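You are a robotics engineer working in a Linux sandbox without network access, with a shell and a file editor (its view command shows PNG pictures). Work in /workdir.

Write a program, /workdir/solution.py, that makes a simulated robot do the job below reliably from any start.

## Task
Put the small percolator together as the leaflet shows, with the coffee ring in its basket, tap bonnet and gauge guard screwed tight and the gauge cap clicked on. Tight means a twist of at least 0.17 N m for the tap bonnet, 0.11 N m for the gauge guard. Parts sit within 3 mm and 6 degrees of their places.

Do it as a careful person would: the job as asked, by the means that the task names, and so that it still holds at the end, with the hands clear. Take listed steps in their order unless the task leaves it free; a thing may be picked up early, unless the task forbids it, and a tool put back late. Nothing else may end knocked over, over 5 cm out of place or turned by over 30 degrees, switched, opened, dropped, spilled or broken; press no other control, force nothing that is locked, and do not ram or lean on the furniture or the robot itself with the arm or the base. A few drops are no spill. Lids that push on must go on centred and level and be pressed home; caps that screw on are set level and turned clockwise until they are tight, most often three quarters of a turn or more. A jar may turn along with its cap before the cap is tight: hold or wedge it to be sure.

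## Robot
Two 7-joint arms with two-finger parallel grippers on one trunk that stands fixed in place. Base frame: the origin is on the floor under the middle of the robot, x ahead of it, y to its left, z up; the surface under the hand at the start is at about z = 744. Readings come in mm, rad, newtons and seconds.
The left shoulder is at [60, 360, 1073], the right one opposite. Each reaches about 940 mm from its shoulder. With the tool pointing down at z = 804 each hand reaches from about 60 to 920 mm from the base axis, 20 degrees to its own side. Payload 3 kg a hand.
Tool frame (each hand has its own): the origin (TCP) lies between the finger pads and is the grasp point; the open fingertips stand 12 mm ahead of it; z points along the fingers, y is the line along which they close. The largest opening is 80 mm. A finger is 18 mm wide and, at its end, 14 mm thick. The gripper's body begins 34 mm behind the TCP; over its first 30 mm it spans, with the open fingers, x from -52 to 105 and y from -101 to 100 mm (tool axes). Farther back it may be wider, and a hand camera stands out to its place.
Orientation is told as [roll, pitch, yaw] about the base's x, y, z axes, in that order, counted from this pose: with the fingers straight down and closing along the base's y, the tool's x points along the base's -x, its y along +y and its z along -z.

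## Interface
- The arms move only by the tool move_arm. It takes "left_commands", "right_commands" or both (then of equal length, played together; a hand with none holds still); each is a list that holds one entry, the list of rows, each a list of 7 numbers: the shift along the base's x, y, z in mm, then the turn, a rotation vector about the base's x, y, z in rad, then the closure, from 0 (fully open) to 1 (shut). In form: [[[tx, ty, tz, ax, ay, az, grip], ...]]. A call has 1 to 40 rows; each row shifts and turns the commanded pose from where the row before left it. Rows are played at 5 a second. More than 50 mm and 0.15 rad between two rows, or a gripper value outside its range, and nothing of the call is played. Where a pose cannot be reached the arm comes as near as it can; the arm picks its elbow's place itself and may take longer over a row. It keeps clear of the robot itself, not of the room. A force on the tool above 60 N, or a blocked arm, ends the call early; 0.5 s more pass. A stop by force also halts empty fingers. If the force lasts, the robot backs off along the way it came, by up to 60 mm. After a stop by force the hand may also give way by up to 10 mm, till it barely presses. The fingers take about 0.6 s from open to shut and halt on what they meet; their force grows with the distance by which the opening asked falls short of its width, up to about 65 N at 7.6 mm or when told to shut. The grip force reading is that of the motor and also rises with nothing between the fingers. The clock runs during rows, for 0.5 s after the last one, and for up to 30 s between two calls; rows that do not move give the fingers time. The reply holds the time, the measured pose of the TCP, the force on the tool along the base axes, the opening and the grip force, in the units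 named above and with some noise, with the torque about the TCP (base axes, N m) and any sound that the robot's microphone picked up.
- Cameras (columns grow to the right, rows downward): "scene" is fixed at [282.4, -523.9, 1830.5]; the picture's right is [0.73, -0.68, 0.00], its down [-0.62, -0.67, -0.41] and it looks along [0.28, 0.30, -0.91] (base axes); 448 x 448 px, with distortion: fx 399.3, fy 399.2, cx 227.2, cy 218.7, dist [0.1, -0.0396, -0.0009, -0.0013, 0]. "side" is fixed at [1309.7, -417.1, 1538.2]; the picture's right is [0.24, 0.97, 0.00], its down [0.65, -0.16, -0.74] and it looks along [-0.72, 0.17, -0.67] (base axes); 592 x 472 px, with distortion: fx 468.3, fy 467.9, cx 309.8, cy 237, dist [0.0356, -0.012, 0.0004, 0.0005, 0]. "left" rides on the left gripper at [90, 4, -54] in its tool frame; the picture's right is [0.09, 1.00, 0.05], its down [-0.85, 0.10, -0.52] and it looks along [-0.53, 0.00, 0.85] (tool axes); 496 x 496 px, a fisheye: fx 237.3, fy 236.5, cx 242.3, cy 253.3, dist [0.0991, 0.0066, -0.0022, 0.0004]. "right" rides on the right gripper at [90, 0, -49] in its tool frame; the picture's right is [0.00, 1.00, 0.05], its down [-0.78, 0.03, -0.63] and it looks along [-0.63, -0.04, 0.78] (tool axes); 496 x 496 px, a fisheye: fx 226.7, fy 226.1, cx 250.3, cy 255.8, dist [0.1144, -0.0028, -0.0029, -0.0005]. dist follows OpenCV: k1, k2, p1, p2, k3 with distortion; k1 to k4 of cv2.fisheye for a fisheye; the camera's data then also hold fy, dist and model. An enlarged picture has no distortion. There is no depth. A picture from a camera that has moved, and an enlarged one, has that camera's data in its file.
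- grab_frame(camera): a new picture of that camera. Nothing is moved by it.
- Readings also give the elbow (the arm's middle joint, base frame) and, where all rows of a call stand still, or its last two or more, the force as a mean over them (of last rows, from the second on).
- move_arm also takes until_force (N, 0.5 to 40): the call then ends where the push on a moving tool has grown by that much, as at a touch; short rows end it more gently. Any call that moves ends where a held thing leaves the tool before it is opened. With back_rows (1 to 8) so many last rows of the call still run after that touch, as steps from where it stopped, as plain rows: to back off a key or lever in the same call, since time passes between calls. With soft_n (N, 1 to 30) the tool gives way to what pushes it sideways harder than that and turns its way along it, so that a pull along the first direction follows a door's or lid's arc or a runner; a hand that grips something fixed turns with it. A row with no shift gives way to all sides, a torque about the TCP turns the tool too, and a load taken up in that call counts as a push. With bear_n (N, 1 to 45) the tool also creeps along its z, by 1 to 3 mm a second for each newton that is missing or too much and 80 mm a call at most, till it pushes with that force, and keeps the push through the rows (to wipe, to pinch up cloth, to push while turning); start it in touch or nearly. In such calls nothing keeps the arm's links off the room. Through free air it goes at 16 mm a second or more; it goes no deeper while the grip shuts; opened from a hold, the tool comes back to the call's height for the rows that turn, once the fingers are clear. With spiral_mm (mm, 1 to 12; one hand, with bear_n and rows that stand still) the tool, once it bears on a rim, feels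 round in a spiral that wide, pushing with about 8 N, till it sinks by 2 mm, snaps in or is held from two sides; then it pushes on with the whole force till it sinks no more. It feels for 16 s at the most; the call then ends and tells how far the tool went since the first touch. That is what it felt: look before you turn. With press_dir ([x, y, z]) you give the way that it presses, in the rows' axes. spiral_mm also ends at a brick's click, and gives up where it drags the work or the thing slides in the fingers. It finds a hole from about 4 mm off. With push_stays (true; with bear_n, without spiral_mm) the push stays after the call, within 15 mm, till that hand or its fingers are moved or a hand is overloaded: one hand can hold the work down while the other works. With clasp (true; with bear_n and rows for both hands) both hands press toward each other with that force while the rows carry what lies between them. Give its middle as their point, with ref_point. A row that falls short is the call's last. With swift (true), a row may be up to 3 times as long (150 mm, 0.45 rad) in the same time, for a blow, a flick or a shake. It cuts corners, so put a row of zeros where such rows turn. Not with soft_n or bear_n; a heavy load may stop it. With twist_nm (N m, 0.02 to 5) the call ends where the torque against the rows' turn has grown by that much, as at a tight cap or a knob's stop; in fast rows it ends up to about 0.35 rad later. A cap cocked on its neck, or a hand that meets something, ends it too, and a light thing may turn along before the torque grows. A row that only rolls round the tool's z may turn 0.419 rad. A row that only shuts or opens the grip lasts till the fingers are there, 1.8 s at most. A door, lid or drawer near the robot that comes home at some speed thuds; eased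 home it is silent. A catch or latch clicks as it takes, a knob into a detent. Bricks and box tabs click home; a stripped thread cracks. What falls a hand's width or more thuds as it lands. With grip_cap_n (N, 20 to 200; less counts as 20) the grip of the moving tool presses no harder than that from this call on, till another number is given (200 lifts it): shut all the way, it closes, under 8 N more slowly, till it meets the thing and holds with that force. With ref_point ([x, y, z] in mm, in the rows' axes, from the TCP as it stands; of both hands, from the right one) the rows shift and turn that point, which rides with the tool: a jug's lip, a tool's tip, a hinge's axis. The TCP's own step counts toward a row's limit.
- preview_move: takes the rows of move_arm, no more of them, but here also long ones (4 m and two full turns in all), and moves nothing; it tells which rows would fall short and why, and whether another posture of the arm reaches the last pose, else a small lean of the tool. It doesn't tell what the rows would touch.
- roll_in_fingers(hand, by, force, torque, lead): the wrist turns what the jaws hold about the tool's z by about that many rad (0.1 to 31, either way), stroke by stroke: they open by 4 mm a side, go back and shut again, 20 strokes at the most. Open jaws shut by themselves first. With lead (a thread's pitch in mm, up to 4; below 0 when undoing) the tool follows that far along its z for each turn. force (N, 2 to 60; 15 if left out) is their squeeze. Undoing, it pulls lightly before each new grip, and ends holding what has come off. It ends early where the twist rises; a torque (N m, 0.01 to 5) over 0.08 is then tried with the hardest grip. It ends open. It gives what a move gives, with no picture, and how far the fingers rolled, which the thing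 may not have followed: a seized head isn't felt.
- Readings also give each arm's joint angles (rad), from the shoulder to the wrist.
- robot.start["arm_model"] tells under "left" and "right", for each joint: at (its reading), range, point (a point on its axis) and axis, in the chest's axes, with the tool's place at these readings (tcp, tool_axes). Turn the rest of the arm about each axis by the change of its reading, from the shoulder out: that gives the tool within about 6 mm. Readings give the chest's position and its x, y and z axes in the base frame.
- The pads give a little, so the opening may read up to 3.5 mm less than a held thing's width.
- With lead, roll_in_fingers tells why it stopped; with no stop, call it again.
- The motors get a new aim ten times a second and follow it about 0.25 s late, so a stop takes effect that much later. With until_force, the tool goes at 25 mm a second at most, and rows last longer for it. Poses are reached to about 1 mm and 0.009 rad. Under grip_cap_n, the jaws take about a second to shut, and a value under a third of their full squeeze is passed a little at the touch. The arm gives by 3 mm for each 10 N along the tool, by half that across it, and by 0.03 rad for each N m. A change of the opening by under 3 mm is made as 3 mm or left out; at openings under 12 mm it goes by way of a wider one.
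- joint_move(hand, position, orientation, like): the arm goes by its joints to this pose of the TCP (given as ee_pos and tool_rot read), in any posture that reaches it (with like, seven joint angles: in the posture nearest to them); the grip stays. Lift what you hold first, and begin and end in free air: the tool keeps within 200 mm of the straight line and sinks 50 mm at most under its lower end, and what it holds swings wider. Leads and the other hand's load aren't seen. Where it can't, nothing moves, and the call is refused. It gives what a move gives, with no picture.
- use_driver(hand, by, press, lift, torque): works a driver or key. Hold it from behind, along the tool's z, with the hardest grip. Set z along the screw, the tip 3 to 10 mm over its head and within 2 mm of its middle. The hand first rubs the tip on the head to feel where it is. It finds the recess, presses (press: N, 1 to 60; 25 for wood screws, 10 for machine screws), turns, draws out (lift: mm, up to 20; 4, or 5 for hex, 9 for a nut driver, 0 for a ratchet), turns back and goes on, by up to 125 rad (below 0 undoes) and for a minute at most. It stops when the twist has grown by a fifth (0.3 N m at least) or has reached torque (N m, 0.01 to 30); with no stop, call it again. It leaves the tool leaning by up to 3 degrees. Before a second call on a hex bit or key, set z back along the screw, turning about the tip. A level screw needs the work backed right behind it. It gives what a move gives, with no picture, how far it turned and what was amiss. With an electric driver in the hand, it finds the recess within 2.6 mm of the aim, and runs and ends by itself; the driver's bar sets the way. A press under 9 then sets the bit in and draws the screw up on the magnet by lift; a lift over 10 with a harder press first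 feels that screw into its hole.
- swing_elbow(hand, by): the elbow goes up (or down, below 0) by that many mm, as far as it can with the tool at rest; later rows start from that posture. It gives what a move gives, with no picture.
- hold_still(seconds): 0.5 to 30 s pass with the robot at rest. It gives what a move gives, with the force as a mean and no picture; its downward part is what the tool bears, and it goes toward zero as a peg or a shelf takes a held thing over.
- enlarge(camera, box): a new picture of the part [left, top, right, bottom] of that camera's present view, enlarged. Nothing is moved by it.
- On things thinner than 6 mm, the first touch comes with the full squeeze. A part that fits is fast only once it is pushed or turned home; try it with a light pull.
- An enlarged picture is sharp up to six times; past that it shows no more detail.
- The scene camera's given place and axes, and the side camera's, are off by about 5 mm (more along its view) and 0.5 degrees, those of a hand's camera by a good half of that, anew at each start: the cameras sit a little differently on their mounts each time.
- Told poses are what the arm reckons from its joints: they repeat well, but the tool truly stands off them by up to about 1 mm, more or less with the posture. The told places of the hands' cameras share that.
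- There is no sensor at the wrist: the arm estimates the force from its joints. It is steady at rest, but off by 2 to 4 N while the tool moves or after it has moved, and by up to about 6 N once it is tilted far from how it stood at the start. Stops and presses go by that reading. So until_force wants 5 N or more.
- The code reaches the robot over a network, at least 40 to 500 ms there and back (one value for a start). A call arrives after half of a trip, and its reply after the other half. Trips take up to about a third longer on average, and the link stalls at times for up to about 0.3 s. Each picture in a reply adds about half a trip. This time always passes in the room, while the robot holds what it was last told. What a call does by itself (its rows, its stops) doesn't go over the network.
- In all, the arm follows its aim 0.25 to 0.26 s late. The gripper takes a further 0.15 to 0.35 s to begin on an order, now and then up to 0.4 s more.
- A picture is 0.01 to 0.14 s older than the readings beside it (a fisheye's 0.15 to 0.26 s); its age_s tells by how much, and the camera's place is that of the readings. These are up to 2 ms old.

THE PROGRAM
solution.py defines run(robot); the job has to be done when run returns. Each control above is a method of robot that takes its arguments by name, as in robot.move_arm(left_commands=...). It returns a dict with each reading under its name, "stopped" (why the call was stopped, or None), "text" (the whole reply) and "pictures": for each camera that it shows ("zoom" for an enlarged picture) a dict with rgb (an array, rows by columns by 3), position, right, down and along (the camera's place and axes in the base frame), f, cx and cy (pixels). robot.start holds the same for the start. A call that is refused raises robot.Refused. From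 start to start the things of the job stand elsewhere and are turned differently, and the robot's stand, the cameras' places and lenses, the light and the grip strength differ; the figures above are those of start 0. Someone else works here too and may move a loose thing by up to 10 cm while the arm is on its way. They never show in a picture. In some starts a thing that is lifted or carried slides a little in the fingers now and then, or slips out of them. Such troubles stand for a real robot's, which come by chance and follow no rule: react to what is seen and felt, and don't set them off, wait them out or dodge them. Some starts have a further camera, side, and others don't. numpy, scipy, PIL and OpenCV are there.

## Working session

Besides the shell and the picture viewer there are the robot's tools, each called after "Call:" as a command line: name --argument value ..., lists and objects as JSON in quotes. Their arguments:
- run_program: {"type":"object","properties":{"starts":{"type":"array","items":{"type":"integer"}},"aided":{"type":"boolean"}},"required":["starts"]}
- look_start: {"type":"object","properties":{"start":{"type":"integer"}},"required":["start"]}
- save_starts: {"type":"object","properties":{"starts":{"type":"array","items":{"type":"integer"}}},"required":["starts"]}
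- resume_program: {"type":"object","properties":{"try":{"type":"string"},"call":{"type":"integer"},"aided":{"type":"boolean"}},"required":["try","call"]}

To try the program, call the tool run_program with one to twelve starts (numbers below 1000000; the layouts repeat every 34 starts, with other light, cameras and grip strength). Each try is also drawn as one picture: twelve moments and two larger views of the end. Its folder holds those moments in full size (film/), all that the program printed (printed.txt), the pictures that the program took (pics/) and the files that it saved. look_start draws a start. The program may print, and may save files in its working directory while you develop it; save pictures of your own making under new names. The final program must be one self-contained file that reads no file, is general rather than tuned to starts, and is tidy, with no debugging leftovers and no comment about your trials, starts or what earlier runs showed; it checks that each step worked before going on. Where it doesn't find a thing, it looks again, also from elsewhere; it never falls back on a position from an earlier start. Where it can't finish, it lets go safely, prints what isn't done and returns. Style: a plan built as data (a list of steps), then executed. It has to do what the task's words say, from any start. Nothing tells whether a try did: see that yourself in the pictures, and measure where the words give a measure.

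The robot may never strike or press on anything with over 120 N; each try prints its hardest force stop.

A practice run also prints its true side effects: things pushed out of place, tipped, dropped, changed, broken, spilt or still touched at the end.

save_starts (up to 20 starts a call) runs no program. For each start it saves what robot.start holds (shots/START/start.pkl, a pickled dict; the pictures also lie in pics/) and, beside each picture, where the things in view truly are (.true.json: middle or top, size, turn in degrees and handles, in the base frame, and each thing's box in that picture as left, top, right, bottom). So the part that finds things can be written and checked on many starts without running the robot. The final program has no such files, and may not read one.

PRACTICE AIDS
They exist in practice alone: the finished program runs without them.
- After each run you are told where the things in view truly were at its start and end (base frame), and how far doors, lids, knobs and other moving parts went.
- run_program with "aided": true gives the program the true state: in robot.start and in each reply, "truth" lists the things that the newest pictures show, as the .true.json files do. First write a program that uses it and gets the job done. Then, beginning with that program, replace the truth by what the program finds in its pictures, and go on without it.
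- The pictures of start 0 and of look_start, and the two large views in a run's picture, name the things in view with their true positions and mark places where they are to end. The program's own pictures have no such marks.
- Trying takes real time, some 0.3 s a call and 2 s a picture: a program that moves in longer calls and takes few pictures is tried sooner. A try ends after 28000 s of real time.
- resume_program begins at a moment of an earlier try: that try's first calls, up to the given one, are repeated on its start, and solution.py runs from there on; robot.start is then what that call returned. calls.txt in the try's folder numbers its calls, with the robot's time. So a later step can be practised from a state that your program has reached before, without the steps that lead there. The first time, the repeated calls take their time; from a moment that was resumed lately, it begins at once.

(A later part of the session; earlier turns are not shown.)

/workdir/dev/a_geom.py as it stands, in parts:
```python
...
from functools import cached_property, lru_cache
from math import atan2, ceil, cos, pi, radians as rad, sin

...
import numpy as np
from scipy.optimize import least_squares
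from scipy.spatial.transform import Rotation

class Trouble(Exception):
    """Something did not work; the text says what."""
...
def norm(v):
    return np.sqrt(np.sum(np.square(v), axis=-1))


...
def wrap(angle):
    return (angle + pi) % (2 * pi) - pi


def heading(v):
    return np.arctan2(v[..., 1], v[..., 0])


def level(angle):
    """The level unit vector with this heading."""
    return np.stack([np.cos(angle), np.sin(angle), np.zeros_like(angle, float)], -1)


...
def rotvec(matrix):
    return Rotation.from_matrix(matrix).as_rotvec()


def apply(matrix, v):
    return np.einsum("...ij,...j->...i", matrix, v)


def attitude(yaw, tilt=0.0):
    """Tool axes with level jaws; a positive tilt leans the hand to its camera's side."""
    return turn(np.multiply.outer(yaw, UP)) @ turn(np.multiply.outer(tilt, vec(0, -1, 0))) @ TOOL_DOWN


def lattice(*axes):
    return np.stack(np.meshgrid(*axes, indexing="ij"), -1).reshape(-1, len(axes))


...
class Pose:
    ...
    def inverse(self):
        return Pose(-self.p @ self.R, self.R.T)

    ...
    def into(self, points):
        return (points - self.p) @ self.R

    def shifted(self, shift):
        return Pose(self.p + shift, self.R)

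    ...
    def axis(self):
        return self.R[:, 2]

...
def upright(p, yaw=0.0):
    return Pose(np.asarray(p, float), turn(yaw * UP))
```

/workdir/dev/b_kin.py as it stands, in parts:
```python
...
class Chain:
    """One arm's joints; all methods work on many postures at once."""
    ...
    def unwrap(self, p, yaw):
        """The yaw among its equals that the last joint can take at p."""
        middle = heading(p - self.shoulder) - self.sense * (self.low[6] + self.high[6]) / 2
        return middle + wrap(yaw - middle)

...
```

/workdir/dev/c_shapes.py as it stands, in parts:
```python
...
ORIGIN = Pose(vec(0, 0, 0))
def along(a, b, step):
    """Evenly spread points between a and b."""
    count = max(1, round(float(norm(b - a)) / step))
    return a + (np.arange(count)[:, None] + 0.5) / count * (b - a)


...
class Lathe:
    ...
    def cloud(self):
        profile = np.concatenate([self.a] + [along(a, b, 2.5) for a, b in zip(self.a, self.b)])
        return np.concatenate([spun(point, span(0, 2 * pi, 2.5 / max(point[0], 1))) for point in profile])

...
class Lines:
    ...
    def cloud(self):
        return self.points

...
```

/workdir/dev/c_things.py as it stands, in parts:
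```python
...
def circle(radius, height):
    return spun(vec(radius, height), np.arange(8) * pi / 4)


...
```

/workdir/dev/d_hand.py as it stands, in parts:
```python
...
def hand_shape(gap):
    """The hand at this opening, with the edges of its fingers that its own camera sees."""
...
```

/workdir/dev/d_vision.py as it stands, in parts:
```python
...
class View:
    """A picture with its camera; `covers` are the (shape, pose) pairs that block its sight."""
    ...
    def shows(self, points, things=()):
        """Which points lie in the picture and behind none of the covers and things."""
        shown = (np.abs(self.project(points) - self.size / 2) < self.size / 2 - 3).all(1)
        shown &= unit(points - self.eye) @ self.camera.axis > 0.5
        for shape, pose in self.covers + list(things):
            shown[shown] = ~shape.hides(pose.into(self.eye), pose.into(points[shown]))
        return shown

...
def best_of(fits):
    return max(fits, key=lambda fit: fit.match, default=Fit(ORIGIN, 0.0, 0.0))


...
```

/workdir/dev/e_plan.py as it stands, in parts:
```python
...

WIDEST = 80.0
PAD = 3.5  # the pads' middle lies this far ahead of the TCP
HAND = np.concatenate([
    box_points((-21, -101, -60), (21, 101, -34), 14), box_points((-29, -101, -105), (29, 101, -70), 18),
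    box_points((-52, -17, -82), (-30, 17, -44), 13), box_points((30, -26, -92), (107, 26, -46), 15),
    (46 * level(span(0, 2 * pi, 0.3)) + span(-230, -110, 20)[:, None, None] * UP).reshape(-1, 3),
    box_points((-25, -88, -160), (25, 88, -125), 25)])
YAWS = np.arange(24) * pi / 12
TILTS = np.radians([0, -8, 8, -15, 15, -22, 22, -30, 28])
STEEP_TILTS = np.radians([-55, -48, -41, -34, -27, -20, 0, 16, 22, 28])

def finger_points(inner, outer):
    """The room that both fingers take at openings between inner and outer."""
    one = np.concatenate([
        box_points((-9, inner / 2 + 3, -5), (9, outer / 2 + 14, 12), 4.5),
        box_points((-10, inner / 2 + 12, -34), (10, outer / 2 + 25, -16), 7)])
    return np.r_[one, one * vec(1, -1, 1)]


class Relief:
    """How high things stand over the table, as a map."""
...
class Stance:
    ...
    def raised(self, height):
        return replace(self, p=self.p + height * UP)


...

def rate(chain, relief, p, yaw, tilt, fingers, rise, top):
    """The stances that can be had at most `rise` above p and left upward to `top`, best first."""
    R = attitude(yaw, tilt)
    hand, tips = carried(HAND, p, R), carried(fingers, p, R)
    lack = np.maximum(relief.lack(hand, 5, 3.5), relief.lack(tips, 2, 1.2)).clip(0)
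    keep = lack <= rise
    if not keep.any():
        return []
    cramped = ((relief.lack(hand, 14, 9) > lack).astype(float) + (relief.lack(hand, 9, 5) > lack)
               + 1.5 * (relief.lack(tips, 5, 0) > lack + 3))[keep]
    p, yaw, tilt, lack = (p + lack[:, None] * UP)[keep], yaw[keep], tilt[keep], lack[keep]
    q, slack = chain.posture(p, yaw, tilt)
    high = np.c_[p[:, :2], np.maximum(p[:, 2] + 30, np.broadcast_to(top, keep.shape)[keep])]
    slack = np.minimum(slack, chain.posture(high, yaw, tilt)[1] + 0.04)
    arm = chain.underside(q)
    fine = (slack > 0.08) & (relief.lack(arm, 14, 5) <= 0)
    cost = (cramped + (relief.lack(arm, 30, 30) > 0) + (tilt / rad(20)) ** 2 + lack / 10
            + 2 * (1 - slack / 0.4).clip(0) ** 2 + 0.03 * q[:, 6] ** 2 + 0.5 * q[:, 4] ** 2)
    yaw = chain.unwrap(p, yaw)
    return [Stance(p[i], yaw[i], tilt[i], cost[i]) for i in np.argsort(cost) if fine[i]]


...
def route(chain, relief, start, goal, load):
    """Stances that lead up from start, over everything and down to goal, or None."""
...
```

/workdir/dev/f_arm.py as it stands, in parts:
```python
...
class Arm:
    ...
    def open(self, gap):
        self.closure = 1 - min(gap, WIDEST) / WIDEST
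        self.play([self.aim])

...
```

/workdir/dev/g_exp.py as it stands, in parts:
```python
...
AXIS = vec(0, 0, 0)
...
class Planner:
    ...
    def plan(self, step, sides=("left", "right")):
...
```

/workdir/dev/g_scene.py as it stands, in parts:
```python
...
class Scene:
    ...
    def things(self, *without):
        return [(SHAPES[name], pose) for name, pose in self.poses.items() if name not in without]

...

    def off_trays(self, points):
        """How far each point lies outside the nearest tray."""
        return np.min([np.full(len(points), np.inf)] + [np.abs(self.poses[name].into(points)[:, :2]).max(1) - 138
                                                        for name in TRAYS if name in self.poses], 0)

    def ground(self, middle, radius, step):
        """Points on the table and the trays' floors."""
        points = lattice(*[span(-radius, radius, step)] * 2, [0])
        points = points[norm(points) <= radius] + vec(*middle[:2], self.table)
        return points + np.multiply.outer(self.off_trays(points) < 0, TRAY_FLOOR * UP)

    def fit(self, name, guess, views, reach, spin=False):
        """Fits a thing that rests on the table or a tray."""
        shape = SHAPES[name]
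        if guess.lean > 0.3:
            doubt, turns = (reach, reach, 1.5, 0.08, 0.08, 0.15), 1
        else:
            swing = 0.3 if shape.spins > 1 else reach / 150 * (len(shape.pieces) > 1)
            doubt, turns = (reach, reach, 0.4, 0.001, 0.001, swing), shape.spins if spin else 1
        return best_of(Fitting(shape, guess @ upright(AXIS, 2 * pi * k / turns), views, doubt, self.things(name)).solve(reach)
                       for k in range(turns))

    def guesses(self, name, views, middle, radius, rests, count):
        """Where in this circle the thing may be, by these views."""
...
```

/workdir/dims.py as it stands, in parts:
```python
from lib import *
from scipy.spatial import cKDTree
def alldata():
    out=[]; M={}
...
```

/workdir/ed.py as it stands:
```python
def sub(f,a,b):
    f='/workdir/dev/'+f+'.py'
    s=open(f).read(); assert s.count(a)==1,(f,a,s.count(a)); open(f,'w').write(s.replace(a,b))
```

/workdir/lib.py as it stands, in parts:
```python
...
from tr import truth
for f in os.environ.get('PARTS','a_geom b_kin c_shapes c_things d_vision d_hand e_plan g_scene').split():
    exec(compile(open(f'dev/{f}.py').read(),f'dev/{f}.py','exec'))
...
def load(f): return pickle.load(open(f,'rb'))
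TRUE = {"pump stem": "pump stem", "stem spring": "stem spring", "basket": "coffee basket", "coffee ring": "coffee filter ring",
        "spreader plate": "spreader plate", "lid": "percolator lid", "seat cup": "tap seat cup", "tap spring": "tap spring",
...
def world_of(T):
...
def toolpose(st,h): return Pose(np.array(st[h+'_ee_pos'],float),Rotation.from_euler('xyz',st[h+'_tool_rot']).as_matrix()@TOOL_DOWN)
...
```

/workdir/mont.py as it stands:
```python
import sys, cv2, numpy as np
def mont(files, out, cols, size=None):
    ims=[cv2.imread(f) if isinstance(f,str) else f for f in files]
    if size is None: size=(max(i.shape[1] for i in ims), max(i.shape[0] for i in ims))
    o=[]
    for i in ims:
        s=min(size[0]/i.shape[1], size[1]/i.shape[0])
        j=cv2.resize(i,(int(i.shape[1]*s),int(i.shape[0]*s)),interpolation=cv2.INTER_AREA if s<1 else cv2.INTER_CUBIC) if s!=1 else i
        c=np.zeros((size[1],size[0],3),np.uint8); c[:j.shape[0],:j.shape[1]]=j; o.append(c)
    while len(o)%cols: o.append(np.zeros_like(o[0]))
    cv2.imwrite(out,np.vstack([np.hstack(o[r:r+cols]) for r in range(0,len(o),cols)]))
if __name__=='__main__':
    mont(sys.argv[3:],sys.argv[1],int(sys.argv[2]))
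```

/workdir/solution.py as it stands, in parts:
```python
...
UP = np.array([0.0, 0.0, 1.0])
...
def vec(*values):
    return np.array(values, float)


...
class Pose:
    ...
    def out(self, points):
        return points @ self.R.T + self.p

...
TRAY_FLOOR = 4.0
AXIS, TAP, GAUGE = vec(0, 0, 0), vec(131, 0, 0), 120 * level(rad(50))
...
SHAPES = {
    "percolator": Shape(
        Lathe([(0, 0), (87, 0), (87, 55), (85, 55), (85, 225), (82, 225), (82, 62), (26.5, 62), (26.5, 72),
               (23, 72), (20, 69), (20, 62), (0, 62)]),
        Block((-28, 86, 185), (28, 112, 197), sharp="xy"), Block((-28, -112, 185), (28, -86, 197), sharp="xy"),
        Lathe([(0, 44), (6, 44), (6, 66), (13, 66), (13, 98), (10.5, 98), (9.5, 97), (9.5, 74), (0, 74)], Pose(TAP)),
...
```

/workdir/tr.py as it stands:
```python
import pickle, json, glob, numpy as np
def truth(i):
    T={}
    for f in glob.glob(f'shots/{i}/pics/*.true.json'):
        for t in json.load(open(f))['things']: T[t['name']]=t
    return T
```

```bash
cd /workdir && export OMP_NUM_THREADS=1 OPENBLAS_NUM_THREADS=1 && cat > dev/c_parts.py <<'E'
@dataclass(frozen=True)
class Part:
    """How a part is handled. Heights are those of its foot over the pot's foot."""
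    name: str
    tray: int            # the tray at which it is sought first
    width: float         # its width between the fingers
    bite: float          # how far over its foot the fingertips hold it
    seat: np.ndarray     # its axis in the pot's frame
    onto: str            # the thing on which it is centred
    entry: float         # where it meets that thing
    inside: float        # once it is this low, it has found its way in
    home: float          # where it ends
    drop: float = 2.0    # how far over its home it may be let go where the hand has no room
    thread: float = 0.0  # how far it sinks as it is screwed on
    push: bool = False   # it has to be pressed home
    aside: float = 0.0   # how far off its axis it is held
    play: float = 16.0   # by how much the fingers open wider to take it

    @property
    def shape(self):
        return SHAPES[self.name]

    @property
    def rest(self):
        return self.home + self.thread


PARTS = {part.name: part for part in (
    Part("pump stem", 0, 10, 135, AXIS, POT, 72, 64.5, 62, drop=10),
    Part("stem spring", 0, 17.7, 3, AXIS, "pump stem", 211.7, 200, 133, drop=62),
    Part("basket", 0, 18, 36, AXIS, "pump stem", 211.7, 185, 149.5, drop=30),
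    Part("coffee ring", 1, 36, 5, AXIS, "pump stem", 211.7, 223, 152, drop=68, aside=33.5, play=12),
    Part("spreader plate", 0, 27, 6, AXIS, "pump stem", 211.7, 195, 192),
    Part("lid", 1, 32.6, 31, AXIS, POT, 223.2, 222.2, 217.5, push=True),
    Part("seat cup", 0, 8, 28, TAP, POT, 97.4, 95, 74, push=True),
    Part("tap spring", 0, 14.8, 2.5, TAP, "seat cup", 111.8, 107, 90, drop=13),
    Part("bonnet", 0, 34.5, 7, TAP, POT, 97.4, 95.3, 89, thread=4.4),
    Part("gauge guard", 1, 21.7, 105, GAUGE, POT, 88.3, 87.9, 82.5, thread=4.5),
    Part("sight tube", 1, 13, 118, GAUGE, "gauge guard", 207.1, 110, 90.5, drop=12),
    Part("gauge cap", 1, 29.5, 7, GAUGE, "gauge guard", 207.1, 210.5, 201, push=True))}


E
cat > dev/h_planner.py <<'E'
# ---------------------------------------------------------------- choosing hands and stances

@dataclass(frozen=True)
class Move:
    side: str
    take: Stance
    put: Stance
    direct: bool  # to the part's seat, and not to a place from which it can be taken anew


class Planner:
    def __init__(self, hands, scene):
        self.hands, self.scene = hands, scene

    def room(self, part):
        """The relief without the part and what lies within it on its seat."""
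        within = [name for name in self.scene.seated if PARTS[name].seat is part.seat
                  and (part.seat is not AXIS or name == "pump stem") and not part.aside]
        return self.scene.relief(part.name, *within)

    def takes(self, side, part, pose, relief, yaws=YAWS, tilts=TILTS, rise=3.0):
        """The stances in which this hand can take the part at that pose."""
        if rad(25) < pose.lean < rad(155):
            yaws, rise = heading(pose.axis) + vec(0, pi), 8.0
        yaw, tilt = lattice(yaws, STEEP_TILTS if pose.lean > rad(25) else tilts).T
        R = attitude(yaw, tilt)
        height = part.bite + 8.5 * np.cos(tilt) + 8.85 * np.abs(np.sin(tilt))
        if pose.lean > rad(25):
            height[:] = min(part.bite + 9, part.shape.height - 3)
        p = pose.p + height[:, None] * pose.axis + part.aside * R[..., 1] - PAD * R[..., 2]
        fingers = finger_points(part.width, part.width + part.play)
        return rate(self.hands[side].chain, relief, p, yaw, tilt, fingers, rise, self.scene.table + CLEAR)

    def puts(self, side, part, held, relief):
        """The stances in which the held part is on its seat."""
        tilt = np.full(len(YAWS), righting(held))
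        p = self.scene.seat(part, part.rest).p - apply(attitude(YAWS, tilt), held.p)
        top = p[:, 2] + (RIM if part.seat is AXIS else part.entry) + 25 - part.rest
        fingers = finger_points(part.width, part.width + RELEASE)
        return rate(self.hands[side].chain, relief, p, YAWS, tilt, fingers, part.drop, top)

    def rests(self, side, part, held, relief):
        """The stances in which the held part stands, or else lies, on a free spot."""
        spots = self.scene.free_spots(part)
        for lean in [0] + [sign * rad(lean) for lean, _ in part.shape.lying[:1] for sign in (1, -1)]:
            index, yaw, tilt = lattice(np.arange(len(spots)), YAWS, [wrap(righting(held) + lean)]).T
            R = attitude(yaw, tilt)
            p = spots[index.astype(int)] - apply(R, held.out(part.shape.middle)) * (1, 1, 0)
            p -= (held.out(part.shape.cloud) @ R[0, 2]).min() * UP
            fingers = finger_points(part.width, part.width + part.play)
            stances = rate(self.hands[side].chain, relief, p, yaw, tilt, fingers, 3, p[:, 2] + 80)
            if stances:
                return stances
        return []

    def carries(self, side, part, pose, take, put, relief):
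        held, up = take.pose.inverse() @ pose, part.entry - part.rest + HOVER
        return route(self.hands[side].chain, relief, take.raised(30), put.raised(up), load_of(part, held))

    def options(self, part, pose, direct):
        """Moves that take the part from this pose, best first."""
        relief, moves = self.scene.relief(part.name), []
        room = self.room(part)
        for side in self.hands:
            groups = {}
            for take in self.takes(side, part, pose, room):
                groups.setdefault(round(righting(take.pose.inverse() @ pose), 1), []).append(take)
            for takes in groups.values():
                held = takes[0].pose.inverse() @ pose
                if -rad(105) < righting(held) < rad(45) or not direct:
                    puts = self.puts(side, part, held, room) if direct else self.rests(side, part, held, relief)
                    moves += [Move(side, take, put, direct) for take in takes[:6] for put in puts[:40]]
        moves.sort(key=lambda move: move.take.cost + move.put.cost + 0.15 * abs(move.take.yaw - move.put.yaw))
        picks = np.unique(np.geomspace(1, len(moves) + 1, 24).astype(int))[:-1] - 1
        return (moves[i] for i in picks if self.carries(moves[i].side, part, pose, moves[i].take, moves[i].put, relief))

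    def move(self, part):
        """The best way to the part's seat or, failing that, to a spot that helps."""
        pose = self.scene.poses[part.name]
        for move in self.options(part, pose, True):
            return move
        for move in self.options(part, pose, False):
            then = move.put.pose @ move.take.pose.inverse() @ pose
            if then.lean < pose.lean - 1 or any(self.options(part, then, True)):
                return move
        raise Trouble(f"neither hand can bring the {part.name} to its place")

    def sweep(self, part):
        """The hand, its first stance and the angle for the longest stroke that screws the part on."""
        pose, room, step, sweeps = self.scene.seat(part, part.home + 1.5), self.room(part), pi / 36, []
        for side, hand in self.hands.items():
            for tilt in TILTS:
                run = []
                stances = self.takes(side, part, pose, room, np.arange(72) * step, [tilt], 0.5)
                for stance in sorted(stances, key=lambda stance: stance.yaw):
                    run = (run[-24:] if run and stance.yaw - run[-1].yaw < 1.5 * step else []) + [stance]
                    worth = len(run) - 1.5 * np.mean([one.cost for one in run]) - norm(hand.aim.p - stance.p) / 150
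                    sweeps += [(worth, hand, stance, stance.yaw - run[0].yaw)] if len(run) > 3 else []
        if not sweeps:
            raise Trouble(f"no hand has room to turn the {part.name}")
        return max(sweeps, key=lambda sweep: sweep[0])[1:]

    def lookout(self, point, height, tried=()):
        """A hand and a stance at this height from which it sees the point, away from the eyes tried."""
        relief, choices = self.scene.relief(), []
        yaw, tilt, slant = lattice(YAWS, np.radians([0, -15]), np.radians([0, 15, 28])).T
        R = attitude(yaw, tilt)
        for hand in self.hands.values():
            bracket = R @ hand.bracket.p
            above = self.scene.table + height + bracket[:, 2] - point[2]
            p = point + above[:, None] * (UP - np.tan(slant)[:, None] * level(yaw)) - bracket
            for stance in rate(hand.chain, relief, p, yaw, tilt, finger_points(0, WIDEST), 0, p[:, 2]):
                eye = stance.pose.out(hand.bracket.p)
                cost = (stance.cost + norm((eye - point)[:2]) / 120 + norm(stance.p - hand.aim.p) / 300
                        + 0.5 * abs(stance.yaw - hand.chain.unwrap(hand.aim.p, hand.stance.yaw))
                        + 6 * sum(max(0, 1 - norm((eye - other)[:2]) / 220) for other in tried))
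                choices.append((cost, hand, stance))
        if not choices:
            raise Trouble("no hand can look there")
        return min(choices, key=lambda choice: choice[0])[1:]


E
python - <<'E'
from ed import sub
sub('e_plan','''WIDEST = 80.0
PAD = 3.5  # the pads' middle lies this far ahead of the TCP
''','''WIDEST = 80.0
PAD = 3.5       # the pads' middle lies this far ahead of the TCP
RELEASE = 8.0   # the fingers open by this much to let go
HOVER = 8.0     # a part is lined up this far over what it goes onto
CLEAR = 185.0   # this far over the table the hand clears all loose parts
HIGH = 335.0    # and this far it clears everything
''')
sub('e_plan','''def rate(chain''','''def righting(held):
    """The hand's tilt at which a part held like this is upright."""
    return atan2(-held.axis[0], -held.axis[2])


def load_of(part, held):
    return np.r_[finger_points(part.width, part.width), held.out(part.shape.cloud[::7])]


def rate(chain''')
sub('g_scene','''    def off_trays(self''','''    def seat(self, part, height):
        return self.poses[POT] @ Pose(part.seat + height * UP)

    def off_trays(self''')
sub('g_scene','''    def fit(self, name''','''    def free_spots(self, part):
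        """The roomiest spots on the trays and between them, at some distance from each other."""
        ends = [self.poses[name].p for name in TRAYS]
        points = self.ground(np.mean(ends, 0), 650, 12)
        off, between = self.off_trays(points), cKDTree(along(*ends, 10)).query(points)[0] < 110
        points = points[(off < -part.shape.radius - 20) | (off > part.shape.radius + 15) & between]
        others = np.concatenate([pose.out(shape.cloud[::5]) for shape, pose in self.things(part.name)])
        others = others[others[:, 2] > self.table + TRAY_FLOOR + 3]
        tall = others[others[:, 2] > self.table + 35]
        room = np.minimum(cKDTree(others[:, :2]).query(points[:, :2])[0] - part.shape.radius,
                          cKDTree(tall[:, :2]).query(points[:, :2])[0] / 3)
        spots, least = [], 0.4 * room.max()
        while len(spots) < 8 and room.max() >= least:
            spots.append(points[room.argmax()])
            room[norm(points - spots[-1]) < 70] = -np.inf
        return np.array(spots)

    def fit(self, name''')
sub('a_geom','from scipy.optimize import least_squares\n','from scipy.spatial import cKDTree\n')
s=open('lib.py').read().replace("c_things d_vision d_hand e_plan g_scene'","c_things c_parts d_vision d_hand e_plan g_scene h_planner'"); open('lib.py','w').write(s)
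E
cat > t7.py <<'E'
from lib import *
from types import SimpleNamespace as NS
for n in map(int,sys.argv[1:]):
    S=load(f'shots/{n}/start.pkl'); W=world_of(truth(n)); z=W[POT].p[2]
    sc=Scene(z); sc.poses=W
    A=[View(c,ORIGIN,[(hand_shape(80.),toolpose(S,h)) for h in('left','right')]) for k,c in S['pictures'].items()]
    for k,m in (('basket tray',W[POT].p+vec(0,300,0)),('lid tray',W[POT].p-vec(0,300,0)),('leaflet',None)):
        if k not in W:
            if m is None: m=W['basket tray'].out(vec(260,0,0))
            W[k]=best_of(sc.fit(k,p,[v],12) for p in sc.guesses(k,A,m,300 if 'tray' in k else 150,STANDING,3) for v in A).pose
    if W['bonnet'].lean>1: W['bonnet']=W['bonnet'].shifted((z+4-W['bonnet'].out(SHAPES['bonnet'].pieces[0].cloud())[:,2].min())*UP)
    H={h:NS(chain=Chain(S,h),aim=toolpose(S,h),side=h) for h in('left','right')}
    P=Planner(H,sc); t0=time.time(); o=[]
    for s in PARTS.values():
        txt=s.name.split()[-1][:4]+' '
        try:
            for k in range(3):
                m=P.move(s); then=m.put.pose@m.take.pose.inverse()@W[s.name]
                txt+='%s%d%s/%.1f'%(m.side[0],round(np.degrees(m.take.tilt)),'>%d'%np.degrees(m.put.tilt) if W[s.name].lean>.3 else '',m.take.cost+m.put.cost)
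                if m.direct:
                    if then.p[2]-z-s.rest>3: txt+='/%d'%(then.p[2]-z-s.rest)
                    break
                W[s.name]=then; txt+=' RELAY '
        except Trouble: txt+='NONE'
        W[s.name]=sc.seat(s,s.home); sc.seated.append(s.name)
        if s.thread:
            h,st,a=P.sweep(s); txt+=' [%s%d %d]'%(h.side[0],np.degrees(st.tilt),np.degrees(a)+.5)
        o.append(txt)
    print(n,*o,'%.0fs'%(time.time()-t0),flush=True)
E
(timeout 560 python t7.py $(seq 0 2 33) > v/o0 2>&1 & timeout 560 python t7.py $(seq 1 2 33) > v/o1 2>&1; wait; cat v/o0 v/o1)
```

```text
0 stem r0/0.0 spri r8/7.2/46 bask r8/1.4 ring r-8/5.9/53 plat r0/0.0 lid r0/0.0 cup l22/3.5 spri r22/5.8/6 bonn l22/3.5 [l28 80] guar r0/0.0 [r14 80] tube r0/0.0 cap r0/0.0 6s
2 stem l8/0.3 spri l0/6.5/44 bask l0/1.0 ring l0/5.7/55 plat l0/0.0 lid r22/2.5 cup l22/3.9 spri l22/4.4/6 bonn r22/3.6 [r28 80] guar r15/1.2 [r8 80] tube r0/0.0 cap r0/0.1 6s
4 stem r0/0.0 spri r-8/8.0/46 bask r15/3.3 ring r0/5.6/55 plat r0/0.0 lid r0/0.0 cup l0/0.0 RELAY r22/4.7 spri l0/0.0 RELAY r22/5.5/6 bonn l28>-75/19.2 [r22 55] guar r0/0.1 [r14 85] tube r0/0.0 cap r0/0.0 9s
6 stem l0/0.0 spri l0/6.5/44 bask r0/1.0 ring l0/5.6/55 plat r0/0.0 lid r0/0.0 cup l22/3.7 spri l28/5.2/3 bonn r22>-71/14.6 [l28 80] guar r0/0.0 [r8 75] tube l0/0.1 cap r-15/2.1 6s
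8 stem r0/0.0 spri l-8/7.2/44 bask l0/1.0 ring r0/5.6/55 plat l0/0.0 lid r0/0.0 cup r22/4.1 spri r22/5.0/6 bonn r28/4.1 [r28 80] guar r0/0.1 [r14 75] tube r0/0.0 cap r0/0.0 6s
10 stem r0/0.0 spri r-8/7.5/44 bask l22/6.4/9 ring r0/5.9/53 plat r0/0.0 lid r0/0.0 cup l22/3.5 spri l22/4.2/6 bonn l28>-75/17.4 [l28 80] guar r0/0.0 [r14 80] tube r0/0.0 cap r0/0.0 6s
12 stem r0/0.1 spri l8/7.2/46 bask l8/1.7 ring r0/5.6/55 plat r0/0.0 lid r0/0.0 cup r22/3.8 spri l28/5.6/4 bonn l28>-75/18.6 [r28 80] guar r0/0.1 [r14 80] tube r0/0.0 cap r0/0.0 6s
14 stem l0/0.0 spri NONE bask l0/1.0 ring l0/5.6/55 plat r0/0.0 lid r0/0.0 cup r22/4.1 spri r28/4.6/3 bonn l0>-103/28.4 [r28 75] guar r0/0.1 [r14 80] tube r0/0.0 cap r0/0.1 6s
16 stem l0/0.0 spri r0/7.5/44 bask l0/1.0 ring l0/5.6/55 plat r0/0.0 lid r0/0.0 cup r22/4.3 spri r28/5.8/4 bonn r28>-75/17.3 [l22 75] guar r0/0.0 [r14 75] tube r0/0.0 cap r0/0.2 6s
18 stem l8/0.3 spri l8/7.1/45 bask l0/1.0 ring r0/5.6/55 plat l0/0.0 lid r0/0.0 cup l22/3.5 spri l22/4.4/3 bonn l-48>41/12.2 [l28 80] guar r0/0.0 [r8 75] tube r0/0.0 cap r0/0.0 5s
20 stem r8/0.3 spri l15/8.2/50 bask l15/3.4 ring r0/5.6/55 plat r0/0.0 lid r0/0.0 cup l28/4.0 spri l28/4.6/3 bonn l28/4.0 [l28 80] guar r0/0.0 [r14 80] tube r0/0.0 cap r0/0.0 5s
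22 stem r15/1.8 spri l8/1.5 RELAY r8/7.0/46 bask l0/0.0 RELAY r-22/5.3/3 ring r0/5.6/55 plat r8/0.3 lid r8/0.4 cup l22/3.5 spri l22/4.4/6 bonn l22/3.5 [r28 80] guar r0/0.0 [r14 80] tube r0/0.0 cap r0/0.0 9s
24 stem l8/0.3 spri l0/6.5/44 bask l0/1.0 ring l0/5.6/53 plat l0/0.0 lid r8/0.4 cup l22/3.8 spri l22/4.1/6 bonn l28>-75/18.6 [l28 85] guar r0/0.0 [r14 85] tube r0/0.0 cap r0/0.0 6s
26 stem r8/0.8 spri r-15/9.2/49 bask r-22/5.3/3 ring r0/5.7/55 plat r0/0.0 lid r0/0.0 cup l22/3.5 spri l22/4.1/6 bonn l22/3.5 [l28 80] guar r0/0.0 [r8 75] tube r0/0.0 cap r0/0.1 6s
28 stem r0/0.0 spri r8/7.0/44 bask l0/1.0 ring r0/5.9/53 plat l0/0.0 lid r0/0.0 cup l22/3.8 spri l22/4.6/6 bonn l22/3.8 [l28 80] guar r0/0.0 [r14 80] tube r0/0.0 cap r0/0.0 6s
30 stem r0/0.0 spri r-15/9.1/49 bask r8/1.4 ring r0/5.7/55 plat r0/0.0 lid r0/0.0 cup l22/3.5 spri l22/4.1/6 bonn l22/3.5 [r28 80] guar r0/0.1 [r14 80] tube r0/0.0 cap r0/0.1 6s
32 stem l15/1.3 spri l8/8.0/44 bask l0/1.0 ring r0/5.7/53 plat l0/0.0 lid r0/0.0 cup l22/3.8 spri NONE bonn r22/4.2 [r22 75] guar r0/0.0 [r8 80] tube r0/0.0 cap r0/0.7 6s
1 stem r-8/1.1 spri l8/7.1/46 bask l8/1.3 ring r0/5.6/55 plat l8/0.3 lid r0/0.0 cup r22/3.6 spri l22/4.5/6 bonn r22/3.6 [r28 80] guar r0/0.1 [r14 80] tube r0/0.0 cap r0/0.2 6s
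3 stem r0/0.0 spri l8/3.0 RELAY r-30/13.3/56 bask r15/3.2 ring r0/5.6/55 plat r0/0.0 lid r0/0.0 cup l22/3.4 spri l22/4.2/6 bonn r28>-64/13.3 [l28 80] guar r0/0.0 [r14 80] tube r0/0.0 cap r0/0.0 7s
5 stem l0/0.0 spri NONE bask l0/1.0 ring r0/5.7/55 plat l0/0.0 lid r0/0.0 cup l22/3.5 spri l22/4.1/6 bonn l22/3.6 [l28 80] guar r0/0.0 [r14 80] tube r0/0.0 cap r0/0.3 6s
7 stem r0/0.0 spri NONE bask r0/1.3 ring r0/5.9/53 plat r0/0.0 lid r0/0.0 cup l0/0.1 RELAY r22/3.9 spri r22/4.8/3 bonn r28>-75/20.5 [r28 80] guar r0/0.1 [r14 80] tube r0/0.0 cap r0/0.0 7s
9 stem r0/0.0 spri r8/9.2/44 bask r0/1.0 ring r0/5.6/55 plat r0/0.0 lid r0/0.0 cup r22/3.9 spri r28/5.9/3 bonn l0>-11/0.4 RELAY r-48>44/11.8 [r28 85] guar r0/0.1 [r14 80] tube r0/0.0 cap r0/0.1 9s
11 stem r0/0.0 spri l15/2.4 RELAY r8/7.0/46 bask r8/1.8 ring r0/5.9/53 plat r-8/0.4 lid r0/0.0 cup l22/3.5 spri l22/4.3/6 bonn l22/3.5 [l28 80] guar r0/0.0 [r14 80] tube r0/0.0 cap r0/0.0 7s
13 stem r0/0.0 spri l8/7.0/44 bask r0/1.0 ring r0/5.7/55 plat l0/0.0 lid r0/0.0 cup l22/3.5 spri l22/4.5/6 bonn l-48>41/11.6 [l28 85] guar r0/0.0 [r14 80] tube r0/0.1 cap r0/0.0 6s
15 stem l15/1.2 spri l8/7.2/46 bask l8/1.4 ring r8/6.0/55 plat l8/0.3 lid r15/1.2 cup l22/3.6 spri l22/4.5/6 bonn l-48>41/10.8 [r28 80] guar r0/0.4 [r14 80] tube r0/0.0 cap r0/0.1 5s
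17 stem r15/1.5 spri r8/7.0/44 bask r15/3.8 ring r0/5.6/55 plat r0/0.0 lid r0/0.0 cup l22/3.7 spri l-15/2.6 RELAY l22/4.1/6 bonn l28>-75/17.3 [r28 80] guar r8/0.5 [r14 80] tube r0/0.0 cap r0/0.0 6s
19 stem r15/1.7 spri l22/10.6/57 bask r15/4.3/3 ring r0/5.6/55 plat r0/0.0 lid r0/0.0 cup l22/3.6 spri l22/4.4/6 bonn l22/3.6 [l28 80] guar r0/0.0 [r14 75] tube r0/0.0 cap r0/0.0 6s
21 stem l-22/3.3 spri l8/7.2/46 bask l15/4.4 ring r0/5.8/55 plat l8/0.3 lid r0/0.0 cup l22/3.5 spri l22/4.2/3 bonn l22/3.5 [l28 80] guar r0/0.0 [r14 75] tube r0/0.0 cap l0/0.0 6s
23 stem r0/0.1 spri NONE bask r0/1.0 ring r0/5.9/53 plat r0/0.0 lid r0/0.0 cup l22/3.5 spri l22/4.4/6 bonn l28>-75/18.6 [l28 85] guar r0/0.2 [r14 80] tube r8/0.4 cap r0/0.0 6s
25 stem r0/0.2 spri NONE bask r-22/5.5/3 ring r0/5.9/53 plat r0/0.0 lid r0/0.0 cup r22/3.7 spri l-15/1.2 RELAY r22/4.4/6 bonn r22/3.8 [r28 60] guar r0/0.1 [r-14 80] tube r0/0.0 cap r0/0.1 8s
27 stem r0/0.0 spri r-15/8.3/48 bask r8/1.7 ring r0/5.6/55 plat r0/0.0 lid r0/0.0 cup l22/3.5 spri r22/4.7/6 bonn l22/3.5 [l28 75] guar r0/0.0 [r8 75] tube r0/0.0 cap r0/0.0 6s
29 stem r0/0.0 spri NONE bask r8/1.3 ring r0/5.6/55 plat r0/0.0 lid r0/0.0 cup l22/3.5 spri l22/4.4/6 bonn r28>-75/17.2 [r22 75] guar r0/0.1 [r14 80] tube r0/0.0 cap r0/0.1 6s
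31 stem r0/0.0 spri NONE bask r8/1.6 ring r0/5.6/55 plat r0/0.0 lid r0/0.0 cup r28/5.4 spri l22/4.1/6 bonn l22/3.6 [l28 80] guar r0/0.0 [r8 75] tube r0/0.0 cap r0/0.0 5s
33 stem r0/0.1 spri r8/8.0/46 bask l15/3.5 ring r0/5.6/55 plat r0/0.0 lid r0/0.0 cup l22/3.6 spri l22/5.7/6 bonn l28>-75/18.2 [r28 85] guar r0/0.1 [r14 80] tube r0/0.0 cap r0/0.0 6s
```

```bash
cd /workdir && export OMP_NUM_THREADS=1 OPENBLAS_NUM_THREADS=1 && cat > mkworlds.py <<'E'
from lib import *
O={}
for n in list(range(36))+[49,83,1021,5004]:
    S=load(f'shots/{n}/start.pkl'); W=world_of(truth(n)); z=W[POT].p[2]
    sc=Scene(z); sc.poses=W
    A=[View(c,ORIGIN,[(hand_shape(80.),toolpose(S,h)) for h in('left','right')]) for k,c in S['pictures'].items()]
    for k,m in (('basket tray',W[POT].p+vec(0,300,0)),('lid tray',W[POT].p-vec(0,300,0)),('leaflet',None)):
        if k not in W:
            if m is None: m=W['basket tray'].out(vec(260,0,0))
            f=best_of(sc.fit(k,p,[v],12) for p in sc.guesses(k,A,m,300 if 'tray' in k else 190,STANDING,3) for v in A if v.shows(p.out(SHAPES[k].cloud[::200])).mean()>.5); W[k]=f.pose
    if W['bonnet'].lean>1: W['bonnet']=W['bonnet'].shifted((z+4-W['bonnet'].out(SHAPES['bonnet'].pieces[0].cloud())[:,2].min())*UP)
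    O[n]={k:(p.p,p.R) for k,p in W.items()}
    print(n,(W['basket tray'].p-W[POT].p)[:2].round(),(W['lid tray'].p-W[POT].p)[:2].round(),W['basket tray'].into(W['leaflet'].p)[:2].round(),np.degrees(rotvec(W['leaflet'].R@W['basket tray'].R.T)[2]).round(),end=' | ')
pickle.dump(O,open('worlds.pkl','wb'))
E
python mkworlds.py; cat >> lib.py <<'E'
def world(n): return {k:Pose(*v) for k,v in load('worlds.pkl')[n].items()}
def topdown(sc,mark=None,half=260):
    m=sc.relief().maps[0]-sc.table; im=cv2.applyColorMap((np.sqrt(m.clip(0)/270)*255).clip(0,255).astype(np.uint8),cv2.COLORMAP_TURBO)
    c=((sc.poses[mark].p[:2]-Relief.CORNER)/2).astype(int); cv2.circle(im,(int(c[1]),int(c[0])),9,(255,255,255),1); h=half//2
    return im[c[0]-h:c[0]+h,c[1]-h:c[1]+h][::-1,::-1].copy()
E
python - <<'E'
from lib import *
ims=[]
for n,k in ((14,1),(32,7),(5,1),(7,1),(23,1),(25,1),(29,1),(31,1)):
    W=world(n); sc=Scene(W[POT].p[2]); sc.poses=W; P=list(PARTS.values())
    for s in P[:k]: W[s.name]=sc.seat(s,s.home)
    im=topdown(sc,P[k].name); cv2.putText(im,'%d %s'%(n,W[P[k].name].p[:2].round()),(3,14),0,.45,(255,255,255)); ims.append(im)
mont(ims,'v/a.png',4)
E
```

```text
0 [-39. 351.] [-153. -269.] [243. 127.] 12.0 | 1 [-22. 291.] [-151. -307.] [280. -14.] 22.0 | 2 [-159.  264.] [ -26. -296.] [266. -94.] -31.0 | 3 [ 18. 325.] [-119. -279.] [268.  59.] -9.0 | 4 [-132.  256.] [ -55. -334.] [213.  89.] 11.0 | 5 [ 11. 274.] [ -71. -300.] [228. -22.] -25.0 | 6 [-130.  328.] [-139. -287.] [259.  53.] 5.0 | 7 [-62. 304.] [-139. -265.] [270. -45.] 2.0 | 8 [-79. 267.] [  -6. -344.] [224. -96.] -23.0 | 9 [-67. 302.] [-173. -259.] [302.  35.] -18.0 | 10 [-45. 308.] [-125. -283.] [214.  24.] 19.0 | 11 [ 36. 276.] [ -66. -320.] [221. -21.] -11.0 | 12 [-132.  303.] [ -70. -339.] [ 241. -118.] 8.0 |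 13 [-139.  272.] [  40. -294.] [227. -38.] 3.0 | 14 [-171.  235.] [ -60. -321.] [288. -43.] 1.0 | 15 [-124.  294.] [ -49. -298.] [254.   2.] 22.0 | 16 [-158.  277.] [ -75. -294.] [252.  39.] -9.0 | 17 [-122.  367.] [ -37. -273.] [264. -61.] 13.0 | 18 [ 27. 348.] [ -46. -290.] [ 187. -141.] -0.0 | 19 [-32. 294.] [ -20. -322.] [285. -54.] -17.0 | 20 [  0. 287.] [ -27. -321.] [ 248. -105.] -2.0 | 21 [115. 316.] [-211. -205.] [ 287. -101.] -7.0 | 22 [-126.  280.] [-145. -291.] [241. -43.] 7.0 | 23 [ -4. 274.] [-112. -257.] [257. -12.] -1.0 | 24 [-169.  261.] [ -37. -307.] [276. -34.] -1.0 | 25 [-38. 319.] [-103. -306.] [293.  -7.] 23.0 | 26 [ 28. 319.] [ -95. -295.] [211. -40.] -14.0 | 27 [-44. 298.] [-138. -276.] [246. -32.] 14.0 | 28 [-129.  306.] [ -25. -315.] [230. -33.] 5.0 | 29 [ 39. 307.] [-120. -295.] [266. -19.] -11.0 | 30 [-46. 283.] [-124. -261.] [285. -75.] -9.0 | 31 [ 53. 296.] [ -84. -302.] [248.  94.] -14.0 | 32 [-25. 295.] [ -65. -315.] [310. -85.] -8.0 | 33 [-89. 294.] [ -20. -282.] [282. -67.] 19.0 | 34 [-39. 352.] [-153. -269.] [275. -29.] 14.0 | 35 [-22. 291.] [-151. -307.] [261.  45.] 21.0 | 49 [-124.  295.] [ -49. -297.] [195. 154.] 20.0 | 83 [-124.  294.] [ -49. -298.] [211. 144.] 19.0 | 1021 [-22. 291.] [-151. -308.] [289.  -8.] 21.0 | 5004 [-130.  328.] [-139. -287.] [259.  53.] 5.0 | 
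```

View /workdir/v/a.png

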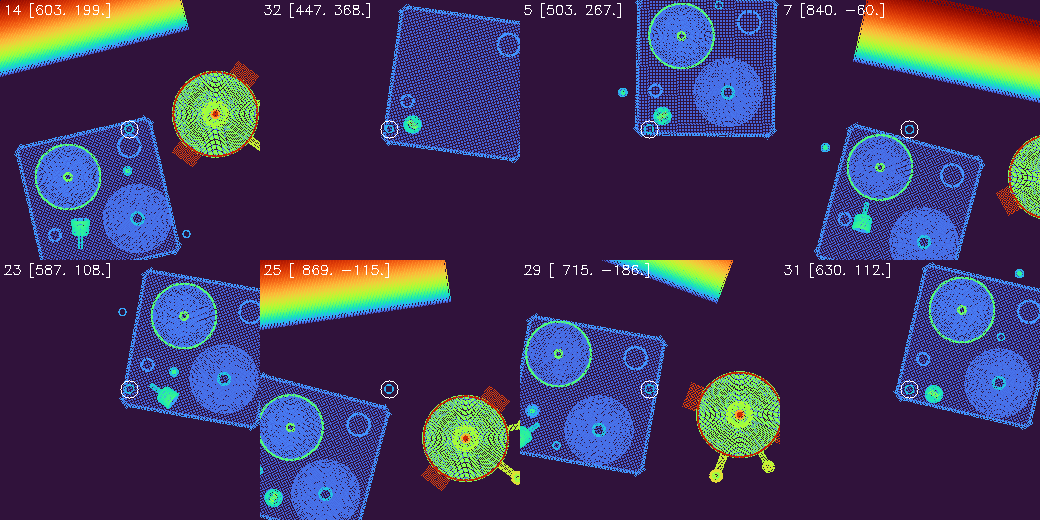

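```bash
cd /workdir && python - <<'E'
from lib import *
for a,b in ((0,34),(1,35),(1,1021),(15,49),(15,83),(6,5004)):
    A,B=world(a),world(b); print(a,b,[(k,(B[k].p-A[k].p-(B[POT].p-A[POT].p))[:2].round().tolist()) for k in A if norm((B[k].p-A[k].p)[:2])>4], np.degrees([A['bonnet'].lean,B['bonnet'].lean]).round())
E
```

```text
0 34 [('leaflet', [-31.0, -155.0])] [0. 0.]
1 35 [('leaflet', [-3.0, 61.0])] [0. 0.]
1 1021 [('leaflet', [10.0, 3.0])] [0. 0.]
15 49 [('leaflet', [-56.0, 154.0])] [90. 90.]
15 83 [('leaflet', [-41.0, 143.0])] [90. 90.]
6 5004 [] [93. 93.]
```

```bash
cd /workdir && export OMP_NUM_THREADS=1 OPENBLAS_NUM_THREADS=1 && python - <<'E'
s=open('dev/h_planner.py').read()
a=s.index('@dataclass'); b=s.index('class Planner')
s=s[:a]+'''@dataclass(frozen=True)
class Move:
    side: str
    take: Stance
    put: Stance
    held: Pose    # the part in the tool's frame
    direct: bool  # to the part's seat, and not to a spot from which it is taken anew

    @property
    def cost(self):
        return self.take.cost + self.put.cost + 0.15 * abs(self.take.yaw - self.put.yaw)

    @property
    def end(self):
        return self.put.pose @ self.held


'''+s[b:]
a=s.index('    def takes('); b=s.index('    def puts(')
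s=s[:a]+'''    def grips(self, side, part, pose, relief, yaws, tilts, rise, offset=0.0):
        """The stances in which the part lies between the pads, `offset` off their middle."""
        yaw, tilt = lattice(yaws, tilts).T
        R = attitude(yaw, tilt)
        height = part.bite + 8.5 * np.cos(tilt) + 8.85 * np.abs(np.sin(tilt))
        if fallen(pose):
            height[:] = min(part.bite + 8, part.shape.height - 3)
        p = pose.p + height[:, None] * pose.axis + part.aside * R[..., 1] - PAD * R[..., 2] + offset * level(yaw)
        fingers = finger_points(part.width, part.width + part.play)
        return rate(self.hands[side].chain, relief, p, yaw, tilt, fingers, rise, self.scene.table + CLEAR)

    def takes(self, side, part, pose, relief):
        if fallen(pose):
            return self.grips(side, part, pose, relief, heading(pose.axis) + vec(0, pi), TILTS, 8)
        rise = min(part.shape.height - part.bite - 5.5, 7 if part.shape.size < 15 else 3)
        return [replace(take, cost=take.cost + abs(offset) / 2) for offset in (0, -4.5, 4.5)[:3 if rise > 3 else 1]
                for take in self.grips(side, part, pose, relief, YAWS, TILTS, rise, offset)]

'''+s[b:]
a=s.index('    def carries('); b=s.index('    def sweep(')
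s=s[:a]+'''    def options(self, part, pose, direct):
        """Moves that take the part from this pose, the best for each way to end."""
        relief, room, moves, tries = self.scene.relief(part.name), self.room(part), [], {}
        for side in self.hands:
            groups = {}
            for take in self.takes(side, part, pose, room):
                held = take.pose.inverse() @ pose
                groups.setdefault((*np.rint(20 * held.axis), *np.rint(held.p / 3)), []).append((take, held))
            for group in groups.values():
                held = group[0][1]
                puts = self.puts(side, part, held, room) if direct else self.rests(side, part, held, relief)
                moves += [Move(side, take, put, held, direct) for take, held in group[:5] for put in puts]
        for move in sorted(moves, key=lambda move: move.cost):
            end = move.end
            kind = (*np.rint(end.out(part.shape.middle)[:2] / 50), *np.rint(1.2 * end.axis), direct and move.take.tilt)
            if tries.setdefault(kind, 0) < 6:
                over = move.put.raised(part.entry + HOVER - end.p[2] + self.scene.table if direct else 30)
                way = route(self.hands[move.side].chain, relief, move.take.raised(30), over, load_of(part, move.held))
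                tries[kind] += 6 if way else 1
                yield from [move] if way else []

    def move(self, part):
        """The best move to the part's seat, or to a spot from which that is much easier."""
        pose = self.scene.poses[part.name]
        plans = [(move.cost, move) for move in islice(self.options(part, pose, True), 1)]
        if not plans or plans[0][0] > 16:
            plans += [(move.cost + onward.cost + 5, move) for move in islice(self.options(part, pose, False), 20)
                      for onward in islice(self.options(part, move.end, True), 1)]
        if not plans:
            raise Trouble(f"neither hand can bring the {part.name} to its place")
        return min(plans, key=lambda plan: plan[0])[1]

'''+s[b:]
s=s.replace('''for tilt in TILTS:
                run = []
                stances = self.takes(side''','''for tilt in TILTS[np.abs(TILTS) < rad(31)]:
                run = []
                stances = self.grips(side''')
s=s.replace('''        tilt = np.full(len(YAWS), righting(held))
''','''        tilt = np.full(len(YAWS), righting(held))
        if not -rad(80) < tilt[0] < rad(55):
            return []
''')
s=s.replace("def rests(self, side, part, held, relief):","def rests(self, side, part, held, relief, spots):").replace("        spots = self.scene.free_spots(part)\n","")
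s=s.replace("self.rests(side, part, held, relief)","self.rests(side, part, held, relief, spots)").replace("        for side in self.hands:\n            groups","        spots = None if direct else self.scene.free_spots(part)\n        for side in self.hands:\n            groups")
open('dev/h_planner.py','w').write(s)
from ed import sub
sub('e_plan','''TILTS = np.radians([0, -8, 8, -15, 15, -22, 22, -30, 28])
STEEP_TILTS = np.radians([-55, -48, -41, -34, -27, -20, 0, 16, 22, 28])''','''TILTS = np.radians([-54, -48, -42, -36, -29, -22, -15, -8, 0, 8, 15, 22, 28])''')
sub('e_plan','''(tilt / rad(20)) ** 2 + lack / 10
            + 2 * (1 - slack / 0.4).clip(0) ** 2 + 0.03 * q[:, 6] ** 2 + 0.5 * q[:, 4] ** 2)''','''(tilt / rad(20)) ** 2 + 4 * lack / (rise + 2)
            + 2 * (1 - slack / 0.4).clip(0) ** 2 + 0.03 * q[:, 6] ** 2 + 0.5 * q[:, 4] ** 2
            + (-p[:, 1] / chain.shoulder[1] + 0.3).clip(0) ** 2 * 2)''')
sub('a_geom','from math','from itertools import islice\nfrom math')
E
sed -i 's/W=world_of(truth(n)); z/W=world(n); z/; /^    A=\[View/,/^    if W\[.bonnet.\].lean/d' t7.py; sed -i 's/        o.append(txt)/        if "spri" in txt or "bonn" in txt or "RELAY" in txt or "NONE" in txt: o.append(txt)/' t7.py
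(timeout 560 python t7.py $(seq 0 2 33) > v/o0 2>&1 & timeout 560 python t7.py $(seq 1 2 33) > v/o1 2>&1; wait; cat v/o0 v/o1)
```

```text
Traceback (most recent call last):
  File "/workdir/t7.py", line 12, in <module>
    m=P.move(s); then=m.put.pose@m.take.pose.inverse()@W[s.name]
  File "dev/h_planner.py", line 96, in move
    plans = [(move.cost, move) for move in islice(self.options(part, pose, True), 1)]
                                           ~~~~~~^^^^^^^^^^^^^^^^^^^^^^^^^^^^^^^^^^^
  File "dev/h_planner.py", line 77, in options
    for take in self.takes(side, part, pose, room):
                ~~~~~~~~~~^^^^^^^^^^^^^^^^^^^^^^^^
  File "dev/h_planner.py", line 42, in takes
    if fallen(pose):
       ^^^^^^
NameError: name 'fallen' is not defined
Traceback (most recent call last):
  File "/workdir/t7.py", line 12, in <module>
    m=P.move(s); then=m.put.pose@m.take.pose.inverse()@W[s.name]
  File "dev/h_planner.py", line 96, in move
    plans = [(move.cost, move) for move in islice(self.options(part, pose, True), 1)]
                                           ~~~~~~^^^^^^^^^^^^^^^^^^^^^^^^^^^^^^^^^^^
  File "dev/h_planner.py", line 77, in options
    for take in self.takes(side, part, pose, room):
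                ~~~~~~~~~~^^^^^^^^^^^^^^^^^^^^^^^^
  File "dev/h_planner.py", line 42, in takes
    if fallen(pose):
       ^^^^^^
NameError: name 'fallen' is not defined
```

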